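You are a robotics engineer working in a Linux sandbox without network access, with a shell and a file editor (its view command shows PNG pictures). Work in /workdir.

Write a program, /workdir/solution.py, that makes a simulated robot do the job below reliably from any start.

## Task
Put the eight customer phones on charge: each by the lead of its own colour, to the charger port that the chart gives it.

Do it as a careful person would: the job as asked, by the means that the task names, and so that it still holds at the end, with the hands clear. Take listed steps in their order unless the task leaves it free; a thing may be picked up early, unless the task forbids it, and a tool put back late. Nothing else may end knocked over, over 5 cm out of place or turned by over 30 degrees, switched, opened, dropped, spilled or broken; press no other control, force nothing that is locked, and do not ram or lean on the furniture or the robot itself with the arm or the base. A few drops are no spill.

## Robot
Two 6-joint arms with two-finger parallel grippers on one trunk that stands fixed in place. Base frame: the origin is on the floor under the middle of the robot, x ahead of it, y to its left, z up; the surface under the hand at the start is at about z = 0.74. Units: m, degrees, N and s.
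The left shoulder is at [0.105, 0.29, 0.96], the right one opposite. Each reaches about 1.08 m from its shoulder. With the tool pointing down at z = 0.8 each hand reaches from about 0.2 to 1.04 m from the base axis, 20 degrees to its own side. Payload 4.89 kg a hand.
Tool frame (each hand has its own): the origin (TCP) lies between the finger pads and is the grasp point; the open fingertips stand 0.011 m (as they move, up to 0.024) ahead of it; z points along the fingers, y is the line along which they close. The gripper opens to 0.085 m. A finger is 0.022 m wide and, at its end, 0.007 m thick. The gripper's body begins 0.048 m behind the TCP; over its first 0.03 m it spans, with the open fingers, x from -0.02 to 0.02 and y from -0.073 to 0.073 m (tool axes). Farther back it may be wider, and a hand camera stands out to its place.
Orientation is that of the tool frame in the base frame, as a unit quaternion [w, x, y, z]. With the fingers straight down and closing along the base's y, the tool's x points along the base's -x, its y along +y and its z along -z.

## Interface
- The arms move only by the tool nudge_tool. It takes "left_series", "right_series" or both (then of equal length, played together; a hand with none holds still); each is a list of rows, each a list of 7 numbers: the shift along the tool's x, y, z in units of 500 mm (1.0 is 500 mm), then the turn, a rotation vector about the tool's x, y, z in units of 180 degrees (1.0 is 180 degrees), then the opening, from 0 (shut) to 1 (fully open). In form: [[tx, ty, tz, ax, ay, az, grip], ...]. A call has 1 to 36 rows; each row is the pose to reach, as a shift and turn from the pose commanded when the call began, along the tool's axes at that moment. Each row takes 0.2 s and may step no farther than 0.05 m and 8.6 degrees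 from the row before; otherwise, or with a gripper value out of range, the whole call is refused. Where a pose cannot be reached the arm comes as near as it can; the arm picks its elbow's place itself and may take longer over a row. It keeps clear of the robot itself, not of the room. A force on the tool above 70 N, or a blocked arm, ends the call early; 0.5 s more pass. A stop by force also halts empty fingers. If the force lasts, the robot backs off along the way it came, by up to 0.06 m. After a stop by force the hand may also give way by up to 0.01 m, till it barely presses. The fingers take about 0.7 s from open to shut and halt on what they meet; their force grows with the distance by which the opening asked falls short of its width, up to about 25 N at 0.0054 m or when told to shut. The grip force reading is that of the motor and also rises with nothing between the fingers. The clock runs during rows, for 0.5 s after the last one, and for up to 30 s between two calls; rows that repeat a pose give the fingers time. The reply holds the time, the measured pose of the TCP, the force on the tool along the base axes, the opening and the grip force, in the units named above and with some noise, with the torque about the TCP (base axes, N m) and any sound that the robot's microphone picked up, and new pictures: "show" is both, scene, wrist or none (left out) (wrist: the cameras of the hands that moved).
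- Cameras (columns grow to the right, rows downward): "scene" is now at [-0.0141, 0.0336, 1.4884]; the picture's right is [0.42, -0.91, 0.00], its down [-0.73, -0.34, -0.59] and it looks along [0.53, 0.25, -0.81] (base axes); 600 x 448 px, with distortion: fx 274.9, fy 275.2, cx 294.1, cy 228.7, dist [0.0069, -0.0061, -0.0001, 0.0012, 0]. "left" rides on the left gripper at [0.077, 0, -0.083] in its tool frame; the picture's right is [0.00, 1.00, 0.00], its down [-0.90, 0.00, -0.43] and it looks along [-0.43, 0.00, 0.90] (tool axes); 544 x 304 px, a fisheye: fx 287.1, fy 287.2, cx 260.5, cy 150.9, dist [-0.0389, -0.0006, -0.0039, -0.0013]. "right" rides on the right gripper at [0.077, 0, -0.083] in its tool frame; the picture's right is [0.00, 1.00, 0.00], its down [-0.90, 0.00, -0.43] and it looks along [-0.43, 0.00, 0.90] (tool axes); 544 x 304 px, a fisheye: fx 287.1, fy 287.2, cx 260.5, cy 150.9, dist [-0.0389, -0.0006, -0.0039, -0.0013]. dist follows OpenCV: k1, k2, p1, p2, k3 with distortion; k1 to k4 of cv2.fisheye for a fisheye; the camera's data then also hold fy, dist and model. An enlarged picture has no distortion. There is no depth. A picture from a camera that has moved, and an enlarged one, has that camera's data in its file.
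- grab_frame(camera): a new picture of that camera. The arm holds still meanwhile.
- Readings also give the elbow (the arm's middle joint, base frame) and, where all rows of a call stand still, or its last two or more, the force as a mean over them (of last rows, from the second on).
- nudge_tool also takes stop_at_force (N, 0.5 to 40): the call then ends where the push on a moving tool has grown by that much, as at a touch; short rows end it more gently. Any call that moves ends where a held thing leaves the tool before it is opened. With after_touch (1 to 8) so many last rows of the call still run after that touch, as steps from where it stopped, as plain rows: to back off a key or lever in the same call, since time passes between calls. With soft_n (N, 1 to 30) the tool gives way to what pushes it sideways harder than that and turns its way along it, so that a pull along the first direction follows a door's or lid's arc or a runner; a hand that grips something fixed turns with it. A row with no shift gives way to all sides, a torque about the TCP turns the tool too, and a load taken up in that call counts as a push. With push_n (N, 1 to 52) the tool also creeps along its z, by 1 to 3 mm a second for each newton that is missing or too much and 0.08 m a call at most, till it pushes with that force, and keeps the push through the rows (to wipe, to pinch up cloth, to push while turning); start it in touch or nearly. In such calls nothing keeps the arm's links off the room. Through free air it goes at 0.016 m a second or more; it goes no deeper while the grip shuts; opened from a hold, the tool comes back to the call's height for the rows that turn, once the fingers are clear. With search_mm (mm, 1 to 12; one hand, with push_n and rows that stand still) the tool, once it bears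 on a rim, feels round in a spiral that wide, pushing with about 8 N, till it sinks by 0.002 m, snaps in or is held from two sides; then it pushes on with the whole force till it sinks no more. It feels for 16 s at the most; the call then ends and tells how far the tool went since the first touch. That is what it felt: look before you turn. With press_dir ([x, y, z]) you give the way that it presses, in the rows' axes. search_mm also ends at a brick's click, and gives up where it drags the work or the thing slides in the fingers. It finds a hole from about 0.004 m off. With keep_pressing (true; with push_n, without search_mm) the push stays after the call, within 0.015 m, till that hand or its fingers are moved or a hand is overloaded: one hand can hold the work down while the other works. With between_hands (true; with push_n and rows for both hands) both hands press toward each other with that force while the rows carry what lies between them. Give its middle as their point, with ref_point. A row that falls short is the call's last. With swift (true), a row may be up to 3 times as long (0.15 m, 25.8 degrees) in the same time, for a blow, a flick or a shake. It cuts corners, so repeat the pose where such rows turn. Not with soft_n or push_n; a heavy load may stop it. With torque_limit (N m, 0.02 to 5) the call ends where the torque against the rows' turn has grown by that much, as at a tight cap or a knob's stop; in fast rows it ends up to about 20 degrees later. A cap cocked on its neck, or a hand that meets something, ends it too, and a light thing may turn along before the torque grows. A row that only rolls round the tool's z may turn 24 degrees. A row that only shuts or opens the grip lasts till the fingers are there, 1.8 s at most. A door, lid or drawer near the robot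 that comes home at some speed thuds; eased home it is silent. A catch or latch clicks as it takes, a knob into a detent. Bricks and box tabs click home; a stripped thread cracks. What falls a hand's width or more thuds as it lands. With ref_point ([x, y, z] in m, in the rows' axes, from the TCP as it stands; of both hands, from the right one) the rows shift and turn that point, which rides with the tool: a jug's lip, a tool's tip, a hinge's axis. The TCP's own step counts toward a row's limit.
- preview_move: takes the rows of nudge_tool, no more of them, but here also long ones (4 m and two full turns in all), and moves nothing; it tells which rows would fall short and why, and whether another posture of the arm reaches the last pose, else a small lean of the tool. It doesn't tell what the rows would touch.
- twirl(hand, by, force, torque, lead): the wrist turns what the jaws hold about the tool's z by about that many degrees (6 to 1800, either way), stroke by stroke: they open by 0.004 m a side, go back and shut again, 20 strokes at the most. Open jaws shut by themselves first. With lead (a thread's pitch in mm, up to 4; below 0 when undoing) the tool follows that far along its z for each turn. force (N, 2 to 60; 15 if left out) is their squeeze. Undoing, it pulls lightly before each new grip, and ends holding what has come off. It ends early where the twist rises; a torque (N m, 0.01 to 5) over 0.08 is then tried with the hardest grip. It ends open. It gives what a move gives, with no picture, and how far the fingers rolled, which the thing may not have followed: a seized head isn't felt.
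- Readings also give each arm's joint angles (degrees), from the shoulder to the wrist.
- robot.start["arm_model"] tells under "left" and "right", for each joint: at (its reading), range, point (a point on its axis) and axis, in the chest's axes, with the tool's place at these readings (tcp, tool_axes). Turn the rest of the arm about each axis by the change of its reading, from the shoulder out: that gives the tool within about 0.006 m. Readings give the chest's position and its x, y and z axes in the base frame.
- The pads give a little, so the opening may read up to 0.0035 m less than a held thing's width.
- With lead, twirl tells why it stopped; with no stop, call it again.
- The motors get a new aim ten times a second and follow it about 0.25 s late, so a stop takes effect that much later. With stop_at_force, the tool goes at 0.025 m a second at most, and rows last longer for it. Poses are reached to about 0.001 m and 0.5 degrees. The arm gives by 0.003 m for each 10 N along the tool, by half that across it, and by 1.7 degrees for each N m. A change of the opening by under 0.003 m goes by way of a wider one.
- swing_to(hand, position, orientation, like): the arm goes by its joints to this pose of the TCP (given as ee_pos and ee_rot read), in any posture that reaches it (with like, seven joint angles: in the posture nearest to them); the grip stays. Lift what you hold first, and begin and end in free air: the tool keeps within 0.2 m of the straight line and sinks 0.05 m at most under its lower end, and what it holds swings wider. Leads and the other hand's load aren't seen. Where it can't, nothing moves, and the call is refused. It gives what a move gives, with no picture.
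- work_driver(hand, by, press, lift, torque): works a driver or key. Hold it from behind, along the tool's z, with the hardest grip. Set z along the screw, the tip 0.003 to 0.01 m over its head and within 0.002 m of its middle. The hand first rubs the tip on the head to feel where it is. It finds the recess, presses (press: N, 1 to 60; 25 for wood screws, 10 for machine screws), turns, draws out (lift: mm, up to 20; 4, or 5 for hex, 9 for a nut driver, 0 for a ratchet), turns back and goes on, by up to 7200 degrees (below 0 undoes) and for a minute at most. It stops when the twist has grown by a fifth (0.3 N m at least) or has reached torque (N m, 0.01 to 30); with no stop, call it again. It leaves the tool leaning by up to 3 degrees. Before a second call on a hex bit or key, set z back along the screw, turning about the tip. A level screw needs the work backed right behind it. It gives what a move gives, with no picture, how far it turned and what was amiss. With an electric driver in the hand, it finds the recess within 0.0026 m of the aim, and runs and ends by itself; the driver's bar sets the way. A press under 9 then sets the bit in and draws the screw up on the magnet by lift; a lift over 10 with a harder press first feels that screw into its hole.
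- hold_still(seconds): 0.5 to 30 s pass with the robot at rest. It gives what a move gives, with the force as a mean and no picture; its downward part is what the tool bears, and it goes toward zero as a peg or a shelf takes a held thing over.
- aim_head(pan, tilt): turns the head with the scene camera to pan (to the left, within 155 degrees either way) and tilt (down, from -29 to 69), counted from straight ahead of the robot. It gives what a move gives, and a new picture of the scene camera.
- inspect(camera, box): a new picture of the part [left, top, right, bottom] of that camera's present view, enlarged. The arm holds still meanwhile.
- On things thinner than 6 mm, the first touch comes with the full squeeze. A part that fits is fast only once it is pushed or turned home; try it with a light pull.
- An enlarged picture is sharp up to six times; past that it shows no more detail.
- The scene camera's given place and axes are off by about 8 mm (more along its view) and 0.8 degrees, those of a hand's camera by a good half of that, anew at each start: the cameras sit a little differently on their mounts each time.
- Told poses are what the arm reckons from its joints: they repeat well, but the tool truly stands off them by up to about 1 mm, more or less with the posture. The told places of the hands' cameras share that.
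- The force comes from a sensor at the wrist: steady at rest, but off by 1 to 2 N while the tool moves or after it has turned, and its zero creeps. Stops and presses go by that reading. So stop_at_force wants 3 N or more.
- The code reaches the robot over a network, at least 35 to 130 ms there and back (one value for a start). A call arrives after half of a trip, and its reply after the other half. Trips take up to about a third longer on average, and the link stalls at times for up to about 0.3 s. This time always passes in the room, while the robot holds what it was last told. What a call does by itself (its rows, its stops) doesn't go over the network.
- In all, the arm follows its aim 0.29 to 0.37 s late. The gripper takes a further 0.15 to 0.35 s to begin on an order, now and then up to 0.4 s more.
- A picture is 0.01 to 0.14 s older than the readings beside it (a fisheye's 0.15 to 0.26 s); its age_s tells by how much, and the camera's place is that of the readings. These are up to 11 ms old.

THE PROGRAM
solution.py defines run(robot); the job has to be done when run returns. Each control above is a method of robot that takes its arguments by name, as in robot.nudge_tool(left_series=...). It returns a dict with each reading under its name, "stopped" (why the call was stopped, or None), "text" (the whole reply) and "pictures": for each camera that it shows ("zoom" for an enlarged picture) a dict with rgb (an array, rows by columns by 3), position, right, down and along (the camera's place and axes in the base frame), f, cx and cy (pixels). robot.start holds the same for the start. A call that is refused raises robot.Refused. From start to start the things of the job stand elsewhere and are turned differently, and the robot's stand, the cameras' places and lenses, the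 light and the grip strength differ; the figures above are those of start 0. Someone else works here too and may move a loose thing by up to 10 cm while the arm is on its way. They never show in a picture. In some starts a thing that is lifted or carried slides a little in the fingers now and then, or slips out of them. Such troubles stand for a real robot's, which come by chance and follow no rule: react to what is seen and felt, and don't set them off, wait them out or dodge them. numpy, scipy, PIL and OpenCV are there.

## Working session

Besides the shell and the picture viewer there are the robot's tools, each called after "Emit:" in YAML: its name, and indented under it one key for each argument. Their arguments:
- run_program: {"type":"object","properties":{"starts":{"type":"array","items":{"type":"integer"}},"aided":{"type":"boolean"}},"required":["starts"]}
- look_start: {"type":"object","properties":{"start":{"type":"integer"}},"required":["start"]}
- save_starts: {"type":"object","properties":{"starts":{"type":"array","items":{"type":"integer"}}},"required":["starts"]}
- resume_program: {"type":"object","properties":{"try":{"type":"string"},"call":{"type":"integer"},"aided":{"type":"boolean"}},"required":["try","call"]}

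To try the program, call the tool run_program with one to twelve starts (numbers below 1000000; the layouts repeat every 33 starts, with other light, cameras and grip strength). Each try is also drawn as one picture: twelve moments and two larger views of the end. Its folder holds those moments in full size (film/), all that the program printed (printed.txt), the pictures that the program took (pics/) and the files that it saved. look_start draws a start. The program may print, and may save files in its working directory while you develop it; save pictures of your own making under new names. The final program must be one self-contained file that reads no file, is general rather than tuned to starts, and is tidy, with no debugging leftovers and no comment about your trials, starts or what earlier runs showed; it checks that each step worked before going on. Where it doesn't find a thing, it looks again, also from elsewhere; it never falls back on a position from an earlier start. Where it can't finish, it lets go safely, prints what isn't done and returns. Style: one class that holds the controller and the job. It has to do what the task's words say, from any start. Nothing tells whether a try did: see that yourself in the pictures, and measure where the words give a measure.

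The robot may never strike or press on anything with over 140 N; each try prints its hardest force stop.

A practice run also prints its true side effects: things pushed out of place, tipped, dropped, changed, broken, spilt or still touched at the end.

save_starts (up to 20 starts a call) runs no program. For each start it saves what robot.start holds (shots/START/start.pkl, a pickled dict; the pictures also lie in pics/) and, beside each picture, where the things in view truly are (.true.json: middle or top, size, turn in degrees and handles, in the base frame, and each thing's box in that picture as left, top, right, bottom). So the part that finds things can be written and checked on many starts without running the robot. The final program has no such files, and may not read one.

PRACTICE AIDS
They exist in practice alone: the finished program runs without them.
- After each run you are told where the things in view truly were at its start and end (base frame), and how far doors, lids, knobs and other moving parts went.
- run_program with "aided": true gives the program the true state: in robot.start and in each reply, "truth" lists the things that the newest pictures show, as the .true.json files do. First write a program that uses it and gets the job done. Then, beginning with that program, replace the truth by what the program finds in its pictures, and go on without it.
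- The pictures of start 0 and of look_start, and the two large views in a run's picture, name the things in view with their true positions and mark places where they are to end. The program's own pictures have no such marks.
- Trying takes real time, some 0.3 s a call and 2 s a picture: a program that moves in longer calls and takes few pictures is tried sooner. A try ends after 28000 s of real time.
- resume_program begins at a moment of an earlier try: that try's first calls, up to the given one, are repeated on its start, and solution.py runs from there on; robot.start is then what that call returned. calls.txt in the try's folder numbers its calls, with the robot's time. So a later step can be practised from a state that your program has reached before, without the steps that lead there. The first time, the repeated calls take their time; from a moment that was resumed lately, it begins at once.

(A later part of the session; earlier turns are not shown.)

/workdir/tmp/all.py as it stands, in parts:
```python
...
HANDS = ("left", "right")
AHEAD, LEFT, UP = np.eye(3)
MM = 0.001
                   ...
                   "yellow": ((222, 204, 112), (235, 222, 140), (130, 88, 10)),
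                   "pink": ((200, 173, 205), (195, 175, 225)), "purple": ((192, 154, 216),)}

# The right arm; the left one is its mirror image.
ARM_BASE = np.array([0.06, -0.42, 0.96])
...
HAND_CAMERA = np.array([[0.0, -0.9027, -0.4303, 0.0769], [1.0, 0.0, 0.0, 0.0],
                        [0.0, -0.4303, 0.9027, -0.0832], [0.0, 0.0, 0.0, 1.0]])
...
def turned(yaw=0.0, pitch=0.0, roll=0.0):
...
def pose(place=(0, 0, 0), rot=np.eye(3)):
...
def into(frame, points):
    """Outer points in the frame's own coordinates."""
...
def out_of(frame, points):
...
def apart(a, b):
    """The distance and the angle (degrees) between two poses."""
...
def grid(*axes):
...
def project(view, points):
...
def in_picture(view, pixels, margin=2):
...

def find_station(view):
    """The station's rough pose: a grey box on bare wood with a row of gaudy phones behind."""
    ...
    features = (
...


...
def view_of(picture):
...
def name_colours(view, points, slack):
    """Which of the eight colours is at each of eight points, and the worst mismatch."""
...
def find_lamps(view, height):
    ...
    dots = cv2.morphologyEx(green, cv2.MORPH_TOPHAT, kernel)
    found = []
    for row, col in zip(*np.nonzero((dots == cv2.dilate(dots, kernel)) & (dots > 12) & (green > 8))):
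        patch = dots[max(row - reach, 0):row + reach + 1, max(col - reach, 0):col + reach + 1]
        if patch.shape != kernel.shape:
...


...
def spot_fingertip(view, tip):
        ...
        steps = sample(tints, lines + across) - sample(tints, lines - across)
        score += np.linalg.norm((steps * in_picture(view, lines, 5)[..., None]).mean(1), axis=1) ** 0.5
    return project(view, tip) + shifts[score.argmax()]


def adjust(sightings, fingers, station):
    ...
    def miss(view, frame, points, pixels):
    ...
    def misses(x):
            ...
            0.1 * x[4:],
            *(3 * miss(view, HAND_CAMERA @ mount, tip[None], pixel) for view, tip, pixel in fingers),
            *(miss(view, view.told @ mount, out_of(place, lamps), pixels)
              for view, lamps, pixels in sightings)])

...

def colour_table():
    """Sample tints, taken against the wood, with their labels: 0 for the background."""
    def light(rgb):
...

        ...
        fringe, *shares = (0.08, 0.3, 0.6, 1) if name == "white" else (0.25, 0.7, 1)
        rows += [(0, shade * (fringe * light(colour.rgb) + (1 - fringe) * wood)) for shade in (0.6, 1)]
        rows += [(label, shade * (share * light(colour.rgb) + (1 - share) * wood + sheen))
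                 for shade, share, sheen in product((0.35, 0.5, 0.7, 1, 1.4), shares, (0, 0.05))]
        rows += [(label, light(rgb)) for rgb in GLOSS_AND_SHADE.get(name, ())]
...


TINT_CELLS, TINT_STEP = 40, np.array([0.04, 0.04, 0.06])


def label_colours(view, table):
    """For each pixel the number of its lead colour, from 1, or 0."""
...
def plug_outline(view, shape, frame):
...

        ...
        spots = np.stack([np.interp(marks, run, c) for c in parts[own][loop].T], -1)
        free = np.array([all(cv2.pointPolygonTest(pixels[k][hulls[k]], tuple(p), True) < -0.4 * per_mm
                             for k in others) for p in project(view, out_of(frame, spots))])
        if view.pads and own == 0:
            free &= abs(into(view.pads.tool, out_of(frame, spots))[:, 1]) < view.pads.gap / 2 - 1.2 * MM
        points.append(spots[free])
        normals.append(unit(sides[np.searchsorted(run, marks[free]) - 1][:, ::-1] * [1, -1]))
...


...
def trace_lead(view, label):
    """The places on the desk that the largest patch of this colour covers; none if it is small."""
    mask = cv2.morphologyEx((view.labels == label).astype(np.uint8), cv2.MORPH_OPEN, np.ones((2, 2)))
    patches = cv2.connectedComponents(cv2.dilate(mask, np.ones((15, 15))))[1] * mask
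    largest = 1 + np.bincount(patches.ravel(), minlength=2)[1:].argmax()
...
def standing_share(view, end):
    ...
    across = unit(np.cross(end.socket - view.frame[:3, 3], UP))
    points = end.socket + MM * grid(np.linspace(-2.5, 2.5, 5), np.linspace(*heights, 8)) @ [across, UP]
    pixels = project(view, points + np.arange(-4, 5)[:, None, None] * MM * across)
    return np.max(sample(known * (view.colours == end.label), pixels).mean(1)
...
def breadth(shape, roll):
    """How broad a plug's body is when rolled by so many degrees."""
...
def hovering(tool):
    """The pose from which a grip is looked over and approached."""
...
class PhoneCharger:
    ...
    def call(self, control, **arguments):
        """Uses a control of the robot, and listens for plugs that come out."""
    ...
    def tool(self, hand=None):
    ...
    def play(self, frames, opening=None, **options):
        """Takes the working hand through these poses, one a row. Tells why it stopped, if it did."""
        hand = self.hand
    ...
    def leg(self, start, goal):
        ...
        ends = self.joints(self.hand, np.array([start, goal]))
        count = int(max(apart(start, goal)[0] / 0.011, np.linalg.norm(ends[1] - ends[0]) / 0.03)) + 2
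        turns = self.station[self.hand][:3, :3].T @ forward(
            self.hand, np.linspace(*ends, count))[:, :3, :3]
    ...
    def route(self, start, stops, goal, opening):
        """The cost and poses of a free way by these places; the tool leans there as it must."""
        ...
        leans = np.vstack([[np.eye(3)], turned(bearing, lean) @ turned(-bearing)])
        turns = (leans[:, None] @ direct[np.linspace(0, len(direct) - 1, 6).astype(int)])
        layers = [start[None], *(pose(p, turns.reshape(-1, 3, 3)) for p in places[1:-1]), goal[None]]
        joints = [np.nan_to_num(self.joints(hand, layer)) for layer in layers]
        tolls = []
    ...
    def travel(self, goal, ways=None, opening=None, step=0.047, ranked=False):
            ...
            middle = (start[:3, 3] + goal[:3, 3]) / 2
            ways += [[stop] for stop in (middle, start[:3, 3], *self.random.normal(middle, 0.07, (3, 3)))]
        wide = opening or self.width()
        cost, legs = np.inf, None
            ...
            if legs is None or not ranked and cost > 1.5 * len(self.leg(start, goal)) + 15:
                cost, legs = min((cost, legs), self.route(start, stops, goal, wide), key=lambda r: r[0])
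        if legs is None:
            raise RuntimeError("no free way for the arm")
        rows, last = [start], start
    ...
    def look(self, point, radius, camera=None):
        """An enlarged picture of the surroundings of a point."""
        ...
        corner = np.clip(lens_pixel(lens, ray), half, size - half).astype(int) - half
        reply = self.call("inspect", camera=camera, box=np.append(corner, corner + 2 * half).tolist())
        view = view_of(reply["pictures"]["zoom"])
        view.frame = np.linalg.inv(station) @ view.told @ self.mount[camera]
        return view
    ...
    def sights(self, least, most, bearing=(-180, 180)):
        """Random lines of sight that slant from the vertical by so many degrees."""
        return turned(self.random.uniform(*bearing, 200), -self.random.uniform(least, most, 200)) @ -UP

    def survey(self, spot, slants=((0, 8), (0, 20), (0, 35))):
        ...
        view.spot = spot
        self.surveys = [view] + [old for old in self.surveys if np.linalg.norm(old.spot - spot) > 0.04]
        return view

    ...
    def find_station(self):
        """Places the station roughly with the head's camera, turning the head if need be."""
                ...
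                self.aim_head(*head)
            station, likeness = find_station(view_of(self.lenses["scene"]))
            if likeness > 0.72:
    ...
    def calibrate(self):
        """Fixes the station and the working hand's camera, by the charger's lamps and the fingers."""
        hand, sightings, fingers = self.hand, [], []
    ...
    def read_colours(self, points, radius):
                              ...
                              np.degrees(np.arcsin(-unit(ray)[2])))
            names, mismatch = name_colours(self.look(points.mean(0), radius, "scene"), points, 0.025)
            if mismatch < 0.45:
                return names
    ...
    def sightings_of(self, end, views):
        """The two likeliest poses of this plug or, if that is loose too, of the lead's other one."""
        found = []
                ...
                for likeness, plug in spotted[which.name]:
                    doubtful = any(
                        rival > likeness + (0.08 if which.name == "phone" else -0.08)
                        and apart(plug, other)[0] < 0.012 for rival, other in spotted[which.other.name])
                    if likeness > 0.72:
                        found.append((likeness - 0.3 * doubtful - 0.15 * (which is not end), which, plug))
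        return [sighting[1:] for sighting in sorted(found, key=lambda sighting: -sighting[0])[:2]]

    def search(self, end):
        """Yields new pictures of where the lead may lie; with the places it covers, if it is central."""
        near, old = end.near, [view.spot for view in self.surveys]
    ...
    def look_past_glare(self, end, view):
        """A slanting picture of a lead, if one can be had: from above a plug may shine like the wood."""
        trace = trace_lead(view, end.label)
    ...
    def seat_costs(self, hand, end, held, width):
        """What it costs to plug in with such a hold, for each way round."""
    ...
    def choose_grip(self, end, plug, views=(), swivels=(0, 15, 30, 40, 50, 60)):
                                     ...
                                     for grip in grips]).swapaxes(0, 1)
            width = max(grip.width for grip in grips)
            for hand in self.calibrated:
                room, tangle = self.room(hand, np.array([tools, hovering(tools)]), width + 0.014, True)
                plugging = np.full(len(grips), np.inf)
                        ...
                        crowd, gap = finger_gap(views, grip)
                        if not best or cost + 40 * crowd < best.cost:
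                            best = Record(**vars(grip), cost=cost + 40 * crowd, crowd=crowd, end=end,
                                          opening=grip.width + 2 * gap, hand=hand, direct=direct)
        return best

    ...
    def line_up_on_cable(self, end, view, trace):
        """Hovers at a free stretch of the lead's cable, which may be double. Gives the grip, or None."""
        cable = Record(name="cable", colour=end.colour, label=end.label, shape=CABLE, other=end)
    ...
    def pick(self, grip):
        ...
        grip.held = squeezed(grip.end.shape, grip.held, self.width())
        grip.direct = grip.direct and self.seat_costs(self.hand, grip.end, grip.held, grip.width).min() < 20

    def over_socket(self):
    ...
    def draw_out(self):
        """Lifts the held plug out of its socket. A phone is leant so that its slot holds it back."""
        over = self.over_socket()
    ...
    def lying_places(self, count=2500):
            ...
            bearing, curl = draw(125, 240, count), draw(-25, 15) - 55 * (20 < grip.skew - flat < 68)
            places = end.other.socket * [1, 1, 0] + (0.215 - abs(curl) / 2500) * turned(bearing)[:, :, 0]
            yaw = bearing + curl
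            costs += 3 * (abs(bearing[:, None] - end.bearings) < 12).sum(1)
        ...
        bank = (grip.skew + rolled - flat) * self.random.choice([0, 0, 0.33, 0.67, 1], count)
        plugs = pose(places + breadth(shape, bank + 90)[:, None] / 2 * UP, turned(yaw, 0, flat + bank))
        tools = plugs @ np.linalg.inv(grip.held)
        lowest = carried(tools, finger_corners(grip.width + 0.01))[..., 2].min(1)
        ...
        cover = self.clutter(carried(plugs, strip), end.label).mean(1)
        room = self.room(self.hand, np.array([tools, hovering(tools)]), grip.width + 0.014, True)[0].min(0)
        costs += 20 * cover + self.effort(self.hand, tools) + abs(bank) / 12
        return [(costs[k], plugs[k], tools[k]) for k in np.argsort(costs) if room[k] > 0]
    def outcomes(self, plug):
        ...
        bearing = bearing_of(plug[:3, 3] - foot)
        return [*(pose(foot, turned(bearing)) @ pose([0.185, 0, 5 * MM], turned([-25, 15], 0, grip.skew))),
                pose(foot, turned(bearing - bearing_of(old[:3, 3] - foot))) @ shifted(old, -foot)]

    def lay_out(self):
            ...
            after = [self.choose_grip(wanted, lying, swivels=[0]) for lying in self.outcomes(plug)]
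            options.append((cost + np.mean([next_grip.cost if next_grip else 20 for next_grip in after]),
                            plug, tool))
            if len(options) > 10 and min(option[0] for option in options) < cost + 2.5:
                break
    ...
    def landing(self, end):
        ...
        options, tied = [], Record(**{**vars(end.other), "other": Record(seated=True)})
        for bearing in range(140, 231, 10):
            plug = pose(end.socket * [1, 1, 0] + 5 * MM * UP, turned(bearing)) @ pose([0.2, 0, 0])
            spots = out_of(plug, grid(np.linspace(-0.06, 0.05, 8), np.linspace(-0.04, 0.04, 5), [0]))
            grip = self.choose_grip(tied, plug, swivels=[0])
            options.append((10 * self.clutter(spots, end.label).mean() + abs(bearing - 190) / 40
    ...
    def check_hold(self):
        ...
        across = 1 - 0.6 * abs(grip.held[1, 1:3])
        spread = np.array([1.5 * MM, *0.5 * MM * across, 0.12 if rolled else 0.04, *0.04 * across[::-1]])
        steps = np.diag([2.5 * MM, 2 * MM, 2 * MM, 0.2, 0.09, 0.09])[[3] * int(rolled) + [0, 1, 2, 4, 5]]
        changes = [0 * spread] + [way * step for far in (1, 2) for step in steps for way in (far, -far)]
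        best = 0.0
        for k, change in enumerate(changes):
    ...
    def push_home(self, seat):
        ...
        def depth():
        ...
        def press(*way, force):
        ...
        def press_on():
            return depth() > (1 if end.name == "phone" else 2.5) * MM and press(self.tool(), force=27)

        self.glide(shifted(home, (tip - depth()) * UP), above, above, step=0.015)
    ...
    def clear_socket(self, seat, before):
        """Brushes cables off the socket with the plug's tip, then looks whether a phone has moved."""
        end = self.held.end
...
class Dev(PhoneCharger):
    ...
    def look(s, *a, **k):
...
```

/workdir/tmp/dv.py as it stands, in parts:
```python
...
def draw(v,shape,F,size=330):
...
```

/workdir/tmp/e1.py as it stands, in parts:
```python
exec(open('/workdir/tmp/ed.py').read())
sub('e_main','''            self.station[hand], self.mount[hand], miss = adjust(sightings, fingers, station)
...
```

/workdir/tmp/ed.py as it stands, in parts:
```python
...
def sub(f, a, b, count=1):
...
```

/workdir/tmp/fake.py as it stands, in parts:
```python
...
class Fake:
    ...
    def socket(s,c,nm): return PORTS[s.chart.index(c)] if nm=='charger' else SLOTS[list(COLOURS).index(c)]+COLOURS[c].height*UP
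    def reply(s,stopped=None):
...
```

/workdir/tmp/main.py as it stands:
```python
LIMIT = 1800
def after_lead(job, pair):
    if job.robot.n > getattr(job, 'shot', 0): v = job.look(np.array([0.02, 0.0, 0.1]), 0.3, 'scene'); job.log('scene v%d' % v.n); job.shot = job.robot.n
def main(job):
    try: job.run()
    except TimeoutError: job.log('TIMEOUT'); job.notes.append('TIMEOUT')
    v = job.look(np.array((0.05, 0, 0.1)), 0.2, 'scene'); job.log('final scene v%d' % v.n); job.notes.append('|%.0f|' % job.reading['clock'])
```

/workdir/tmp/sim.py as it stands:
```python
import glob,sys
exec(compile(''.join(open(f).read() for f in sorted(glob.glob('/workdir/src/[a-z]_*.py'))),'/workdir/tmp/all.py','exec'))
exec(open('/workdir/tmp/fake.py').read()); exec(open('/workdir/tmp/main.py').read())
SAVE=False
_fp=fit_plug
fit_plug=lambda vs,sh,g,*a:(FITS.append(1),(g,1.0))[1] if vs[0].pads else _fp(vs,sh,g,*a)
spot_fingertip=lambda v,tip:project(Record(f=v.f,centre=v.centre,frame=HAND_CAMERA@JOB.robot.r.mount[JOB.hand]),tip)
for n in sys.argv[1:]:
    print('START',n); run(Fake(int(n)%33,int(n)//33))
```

View /workdir/tmp/a.png

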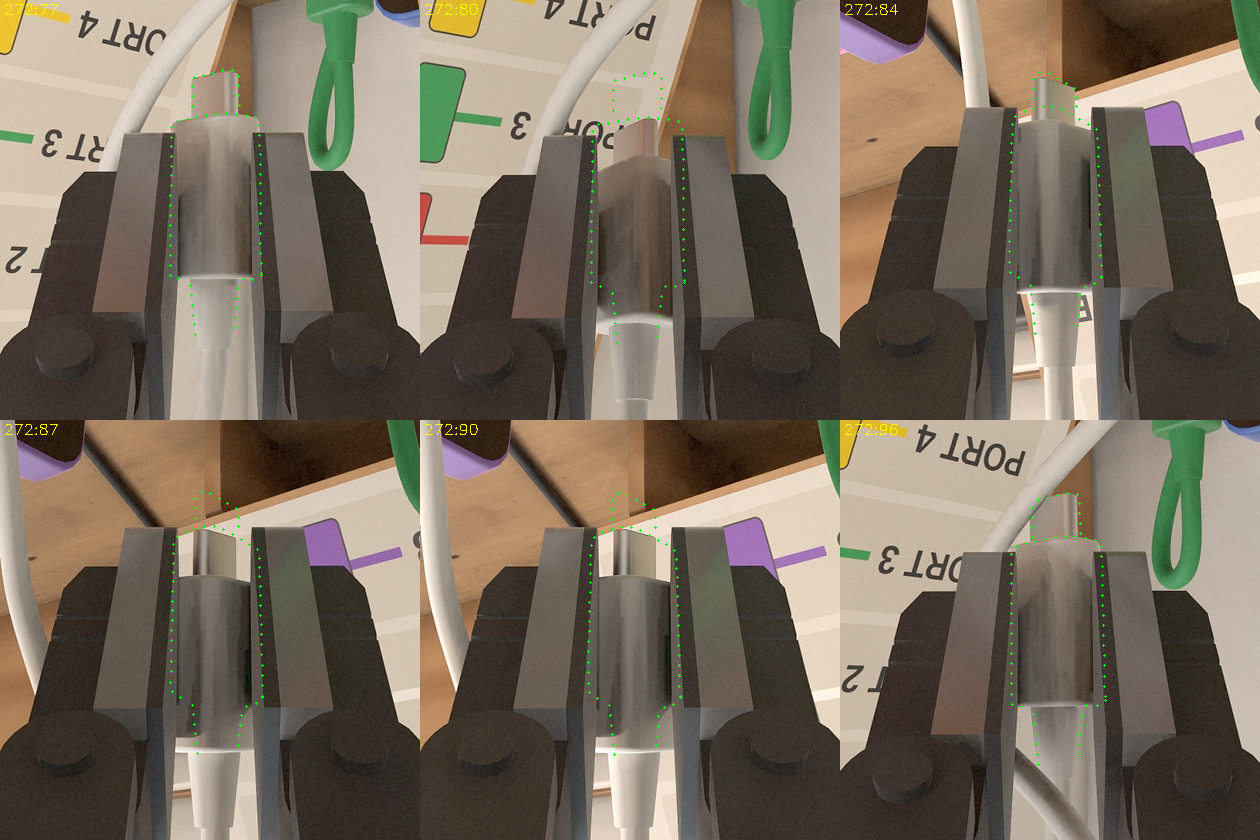

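```bash
cd /workdir; cat > tmp/tidy1.py <<'EOF'
exec(open('/workdir/tmp/ed.py').read())
sub('a_geom', 'AHEAD, LEFT, UP = np.eye(3)', 'LEFT, UP = np.eye(3)[1:]')
sub('b_vis', '''    found = []
    for row, col in zip(*np.nonzero((dots == cv2.dilate(dots, kernel)) & (dots > 12) & (green > 8))):
''', '''    found = []
    for row, col in np.argwhere((dots == cv2.dilate(dots, kernel)) & (dots > 12) & (green > 8)):
''')
sub('b_vis', '''        score += np.linalg.norm((steps * in_picture(view, lines, 5)[..., None]).mean(1), axis=1) ** 0.5
''', '''        steps *= in_picture(view, lines, 5)[..., None]
        score += np.linalg.norm(steps.mean(1), axis=1) ** 0.5
''')
sub('b_vis', '''            *(3 * miss(view, HAND_CAMERA @ mount, tip[None], pixel) for view, tip, pixel in fingers),
''', '''            *(3 * miss(view, HAND_CAMERA @ mount, tip[None], pixel)
              for view, tip, pixel in fingers),
''')
sub('c_plug', '''def colour_table():''', '''# ---------------------------------------------------------------- leads and plugs in pictures

def colour_table():''')
sub('c_plug', '''TINT_CELLS, TINT_STEP = 40, np.array([0.04, 0.04, 0.06])


''', '')
sub('a_geom', '''"purple": ((192, 154, 216),)}
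''', '''"purple": ((192, 154, 216),)}
TINT_CELLS, TINT_STEP = 40, np.array([0.04, 0.04, 0.06])
''')
sub('c_plug', '''        rows += [(0, shade * (fringe * light(colour.rgb) + (1 - fringe) * wood)) for shade in (0.6, 1)]
''', '''        rows += [(0, shade * (fringe * light(colour.rgb) + (1 - fringe) * wood))
                 for shade in (0.6, 1)]
''')
sub('c_plug', '''        free = np.array([all(cv2.pointPolygonTest(pixels[k][hulls[k]], tuple(p), True) < -0.4 * per_mm
                             for k in others) for p in project(view, out_of(frame, spots))])
        if view.pads and own == 0:
            free &= abs(into(view.pads.tool, out_of(frame, spots))[:, 1]) < view.pads.gap / 2 - 1.2 * MM
''', '''        places = out_of(frame, spots)
        free = np.array([max(cv2.pointPolygonTest(pixels[k][hulls[k]], tuple(pixel), True)
                             for k in others) < -0.4 * per_mm for pixel in project(view, places)])
        if view.pads and own == 0:
            free &= abs(into(view.pads.tool, places)[:, 1]) < view.pads.gap / 2 - 1.2 * MM
''')
sub('c_plug', '''    mask = cv2.morphologyEx((view.labels == label).astype(np.uint8), cv2.MORPH_OPEN, np.ones((2, 2)))
''', '''    mask = cv2.morphologyEx(np.uint8(view.labels == label), cv2.MORPH_OPEN, np.ones((2, 2)))
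''')
sub('c_plug', '''    points = end.socket + MM * grid(np.linspace(-2.5, 2.5, 5), np.linspace(*heights, 8)) @ [across, UP]
''', '''    patch = MM * grid(np.linspace(-2.5, 2.5, 5), np.linspace(*heights, 8))
    points = end.socket + patch @ [across, UP]
''')
E = 'e_main'
sub(E, '''"""Takes the working hand through these poses, one a row. Tells why it stopped, if it did."""''',
       '''"""Takes the working hand through these poses, one a row. Tells why, if it stops early."""''')
sub(E, '''        count = int(max(apart(start, goal)[0] / 0.011, np.linalg.norm(ends[1] - ends[0]) / 0.03)) + 2
''', '''        swing = np.linalg.norm(ends[1] - ends[0])
        count = int(max(apart(start, goal)[0] / 0.011, swing / 0.03)) + 2
''')
sub(E, '''        turns = (leans[:, None] @ direct[np.linspace(0, len(direct) - 1, 6).astype(int)])
        layers = [start[None], *(pose(p, turns.reshape(-1, 3, 3)) for p in places[1:-1]), goal[None]]
''', '''        stages = direct[np.linspace(0, len(direct) - 1, 6).astype(int)]
        turns = (leans[:, None] @ stages).reshape(-1, 3, 3)
        layers = [start[None], *(pose(place, turns) for place in places[1:-1]), goal[None]]
''')
sub(E, '''            ways += [[stop] for stop in (middle, start[:3, 3], *self.random.normal(middle, 0.07, (3, 3)))]
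''', '''            detours = self.random.normal(middle, 0.07, (3, 3))
            ways += [[stop] for stop in (middle, start[:3, 3], *detours)]
''')
sub(E, '''                cost, legs = min((cost, legs), self.route(start, stops, goal, wide), key=lambda r: r[0])
''', '''                cost, legs = min((cost, legs), self.route(start, stops, goal, wide),
                                 key=lambda option: option[0])
''')
sub(E, '''        reply = self.call("inspect", camera=camera, box=np.append(corner, corner + 2 * half).tolist())
        view = view_of(reply["pictures"]["zoom"])
''', '''        box = np.append(corner, corner + 2 * half).tolist()
        view = view_of(self.call("inspect", camera=camera, box=box)["pictures"]["zoom"])
''')
sub(E, '''        return turned(self.random.uniform(*bearing, 200), -self.random.uniform(least, most, 200)) @ -UP
''', '''        draw = self.random.uniform
        return turned(draw(*bearing, 200), -draw(least, most, 200)) @ -UP
''')
sub(E, '''        self.surveys = [view] + [old for old in self.surveys if np.linalg.norm(old.spot - spot) > 0.04]
''', '''        elsewhere = [old for old in self.surveys if np.linalg.norm(old.spot - spot) > 0.04]
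        self.surveys = [view, *elsewhere]
''')
sub(E, '''"""Fixes the station and the working hand's camera, by the charger's lamps and the fingers."""''',
       '''"""Fixes the station and the hand's camera, by the charger's lamps and the fingers."""''')
sub(E, '''            names, mismatch = name_colours(self.look(points.mean(0), radius, "scene"), points, 0.025)
''', '''            view = self.look(points.mean(0), radius, "scene")
            names, mismatch = name_colours(view, points, 0.025)
''')
sub(E, '''"""The two likeliest poses of this plug or, if that is loose too, of the lead's other one."""''',
       '''"""The two likeliest poses of this plug or, if it is loose, of the lead's other one."""''')
sub(E, '''                    doubtful = any(
                        rival > likeness + (0.08 if which.name == "phone" else -0.08)
                        and apart(plug, other)[0] < 0.012 for rival, other in spotted[which.other.name])
                    if likeness > 0.72:
                        found.append((likeness - 0.3 * doubtful - 0.15 * (which is not end), which, plug))
''', '''                    doubtful = any(rival > likeness + (0.08 if which.name == "phone" else -0.08)
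                                   and apart(plug, other)[0] < 0.012
                                   for rival, other in spotted[which.other.name])
                    if likeness > 0.72:
                        merit = likeness - 0.3 * doubtful - 0.15 * (which is not end)
                        found.append((merit, which, plug))
''')
sub(E, '''"""Yields new pictures of where the lead may lie; with the places it covers, if it is central."""''',
       '''"""Yields new pictures of where the lead may lie, with its trace if that is central."""''')
sub(E, '''"""A slanting picture of a lead, if one can be had: from above a plug may shine like the wood."""''',
       '''"""A slanting picture of a lead, if any: from above a plug may shine like the wood."""''')
sub(E, '''            width = max(grip.width for grip in grips)
''', '''            width, stages = max(grip.width for grip in grips), np.array([tools, hovering(tools)])
''')
sub(E, '''self.room(hand, np.array([tools, hovering(tools)]), width + 0.014, True)''', '''self.room(hand, stages, width + 0.014, shy=True)''')
sub(E, '''                        if not best or cost + 40 * crowd < best.cost:
                            best = Record(**vars(grip), cost=cost + 40 * crowd, crowd=crowd, end=end,
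                                          opening=grip.width + 2 * gap, hand=hand, direct=direct)
''', '''                        cost += 40 * crowd
                        if not best or cost < best.cost:
                            best = Record(**vars(grip), cost=cost, crowd=crowd, end=end, hand=hand,
                                          opening=grip.width + 2 * gap, direct=direct)
''')
sub(E, '''"""Hovers at a free stretch of the lead's cable, which may be double. Gives the grip, or None."""''',
       '''"""Hovers at a free stretch of the cable, which may be double. Gives the grip, or None."""''')
sub(E, '''        grip.direct = grip.direct and self.seat_costs(self.hand, grip.end, grip.held, grip.width).min() < 20
''', '''        if grip.direct:
            grip.direct = self.seat_costs(self.hand, grip.end, grip.held, grip.width).min() < 20
''')
sub(E, '''"""Lifts the held plug out of its socket. A phone is leant so that its slot holds it back."""''',
       '''"""Lifts the held plug out of its socket. A phone is leant, so its slot holds it back."""''')
sub(E, '''            places = end.other.socket * [1, 1, 0] + (0.215 - abs(curl) / 2500) * turned(bearing)[:, :, 0]
''', '''            reach = 0.215 - abs(curl) / 2500
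            places = end.other.socket * [1, 1, 0] + reach * turned(bearing)[:, :, 0]
''')
sub(E, '''        plugs = pose(places + breadth(shape, bank + 90)[:, None] / 2 * UP, turned(yaw, 0, flat + bank))
''', '''        heights = breadth(shape, bank + 90)[:, None] / 2
        plugs = pose(places + heights * UP, turned(yaw, 0, flat + bank))
''')
sub(E, '''        room = self.room(self.hand, np.array([tools, hovering(tools)]), grip.width + 0.014, True)[0].min(0)
''', '''        stages = np.array([tools, hovering(tools)])
        room = self.room(self.hand, stages, grip.width + 0.014, shy=True)[0].min(0)
''')
sub(E, '''        return [*(pose(foot, turned(bearing)) @ pose([0.185, 0, 5 * MM], turned([-25, 15], 0, grip.skew))),
''', '''        relaxed = pose([0.185, 0, 5 * MM], turned([-25, 15], 0, grip.skew))
        return [*(pose(foot, turned(bearing)) @ relaxed),
''')
sub(E, '''            options.append((cost + np.mean([next_grip.cost if next_grip else 20 for next_grip in after]),
                            plug, tool))
''', '''            later = np.mean([next_grip.cost if next_grip else 20 for next_grip in after])
            options.append((cost + later, plug, tool))
''')
sub(E, '''        for bearing in range(140, 231, 10):
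''', '''        around = grid(np.linspace(-0.06, 0.05, 8), np.linspace(-0.04, 0.04, 5), [0])
        for bearing in range(140, 231, 10):
''')
sub(E, '''            spots = out_of(plug, grid(np.linspace(-0.06, 0.05, 8), np.linspace(-0.04, 0.04, 5), [0]))
''', '''            spots = out_of(plug, around)
''')
sub(E, '''        spread = np.array([1.5 * MM, *0.5 * MM * across, 0.12 if rolled else 0.04, *0.04 * across[::-1]])
        steps = np.diag([2.5 * MM, 2 * MM, 2 * MM, 0.2, 0.09, 0.09])[[3] * int(rolled) + [0, 1, 2, 4, 5]]
        changes = [0 * spread] + [way * step for far in (1, 2) for step in steps for way in (far, -far)]
''', '''        spread = np.r_[1.5 * MM, 0.5 * MM * across, 0.12 if rolled else 0.04, 0.04 * across[::-1]]
        axes = [3, 0, 1, 2, 4, 5] if rolled else [0, 1, 2, 4, 5]
        steps = np.diag([2.5 * MM, 2 * MM, 2 * MM, 0.2, 0.09, 0.09])[axes]
        changes = [0 * spread]
        changes += [way * step for far in (1, 2) for step in steps for way in (far, -far)]
''')
sub(E, '''            return depth() > (1 if end.name == "phone" else 2.5) * MM and press(self.tool(), force=27)
''', '''            entered = depth() > (1 if end.name == "phone" else 2.5) * MM
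            return entered and press(self.tool(), force=27)
''')
sub(E, '''"""Brushes cables off the socket with the plug's tip, then looks whether a phone has moved."""''',
       '''"""Brushes cables off the socket with the plug's tip, then looks if a phone has moved."""''')
EOF
python tmp/tidy1.py; awk 'length > 100 {print FILENAME": "FNR": "$0}' src/[a-y]_*.py; for f in src/*.py; do echo "== $f"; head -c 200 $f | cat -A | head -3; tail -c 60 $f | cat -A; done
```

```text
src/c_plug.py: 239:             weights.append(np.minimum(strength / 4, 1) * in_picture(view, pixels, reach * per_mm + 3))
== src/a_geom.py
"""Puts eight phones on charge, each by its own lead, to the port that the chart names."""$
import re$
from contextlib import suppress$
eshgrid(*axes, indexing="ij"), -1).reshape(-1, len(axes))$
$
$
== src/b_vis.py
# ---------------------------------------------------------------- pictures$
$
def project(view, points):$
$
    return *solution(fit.x), np.median(abs(fit.fun[6:]))$
$
$
== src/c_plug.py
# ---------------------------------------------------------------- leads and plugs in pictures$
$
def colour_table():$
        / np.maximum(sample(known, pixels).mean(1), 0.55))$
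$
== src/d_grip.py
# ---------------------------------------------------------------- grips$
$
def finger_reach(opening):$
rn min(options, key=lambda option: option[0] - option[1])$
$
$
== src/e_main.py
class PhoneCharger:$
    """The robot's controller and the job. Poses are in the station's frame unless named told."""$
$
ll leads"))$
$
$
def run(robot):$
    PhoneCharger(robot).run()$
== src/z_dev.py
$
$
import pickle, time, functools, traceback, zlib$
); job.log(*m); SAVE and print(*m)$
def main(job): job.run()$
```

```bash
cd /workdir; cat > tmp/tidy2.py <<'EOF'
exec(open('/workdir/tmp/ed.py').read())
sub('c_plug', '''            weights.append(np.minimum(strength / 4, 1) * in_picture(view, pixels, reach * per_mm + 3))
''', '''            inside = in_picture(view, pixels, reach * per_mm + 3)
            weights.append(np.minimum(strength / 4, 1) * inside)
''')
open('/workdir/src/c_plug.py','a').write('\n')
sub('b_vis', 'def find_station(view):', 'def spot_station(view):')
sub('e_main', 'station, likeness = find_station(', 'station, likeness = spot_station(')
EOF
python tmp/tidy2.py; cat src/[a-y]_*.py > tmp/clean.py; python - <<'EOF'
import ast,re,collections
s=open('/workdir/tmp/clean.py').read(); t=ast.parse(s)
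words=collections.Counter(re.findall(r'\w+',s))
for n in ast.walk(t):
    if isinstance(n,(ast.FunctionDef,)) and words[n.name]<2: print('unused def',n.name)
    if isinstance(n,ast.FunctionDef):
        st={x.id for x in ast.walk(n) if isinstance(x,ast.Name) and isinstance(x.ctx,ast.Store)}|{a.arg for a in n.args.args}
        ld={x.id for x in ast.walk(n) if isinstance(x,ast.Name) and isinstance(x.ctx,ast.Load)}
        for u in st-ld-{'_','self'}: print('unused local',n.name,u)
for n in t.body:
    if isinstance(n,ast.Assign):
        for x in ast.walk(n.targets[0]):
            if isinstance(x,ast.Name) and words[x.id]<2: print('unused const',x.id)
    if isinstance(n,(ast.Import,ast.ImportFrom)):
        for a in n.names:
            if words[a.asname or a.name]<2: print('unused import',a.name)
print(max(map(len,s.split('\n'))), len(s.split('\n')))
EOF
sh mk.sh tmp/main.py; timeout 500 python tmp/sim.py 8 > tmp/o.txt; tail -3 tmp/o.txt | cut -c1-300; grep -c TROUBLE tmp/o.txt; grep -c Traceback tmp/o.txt
```

```text
unused def __init__
100 1881
All eight phones are on charge.
[429 740 59] final scene v122
[429 740 59] END seated 16 pics 122 real 59 lay:reph lay:grph lay:orph lay:piph |740|
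0
0
```

```bash
cd /workdir; cp -r src tmp/src_v11; cat src/[a-y]_*.py > solution.py; python -m py_compile solution.py; rm -rf __pycache__; md5sum solution.py
```

```text
c9ebdf98656c85469db0b260b4c7d6eb  solution.py
```

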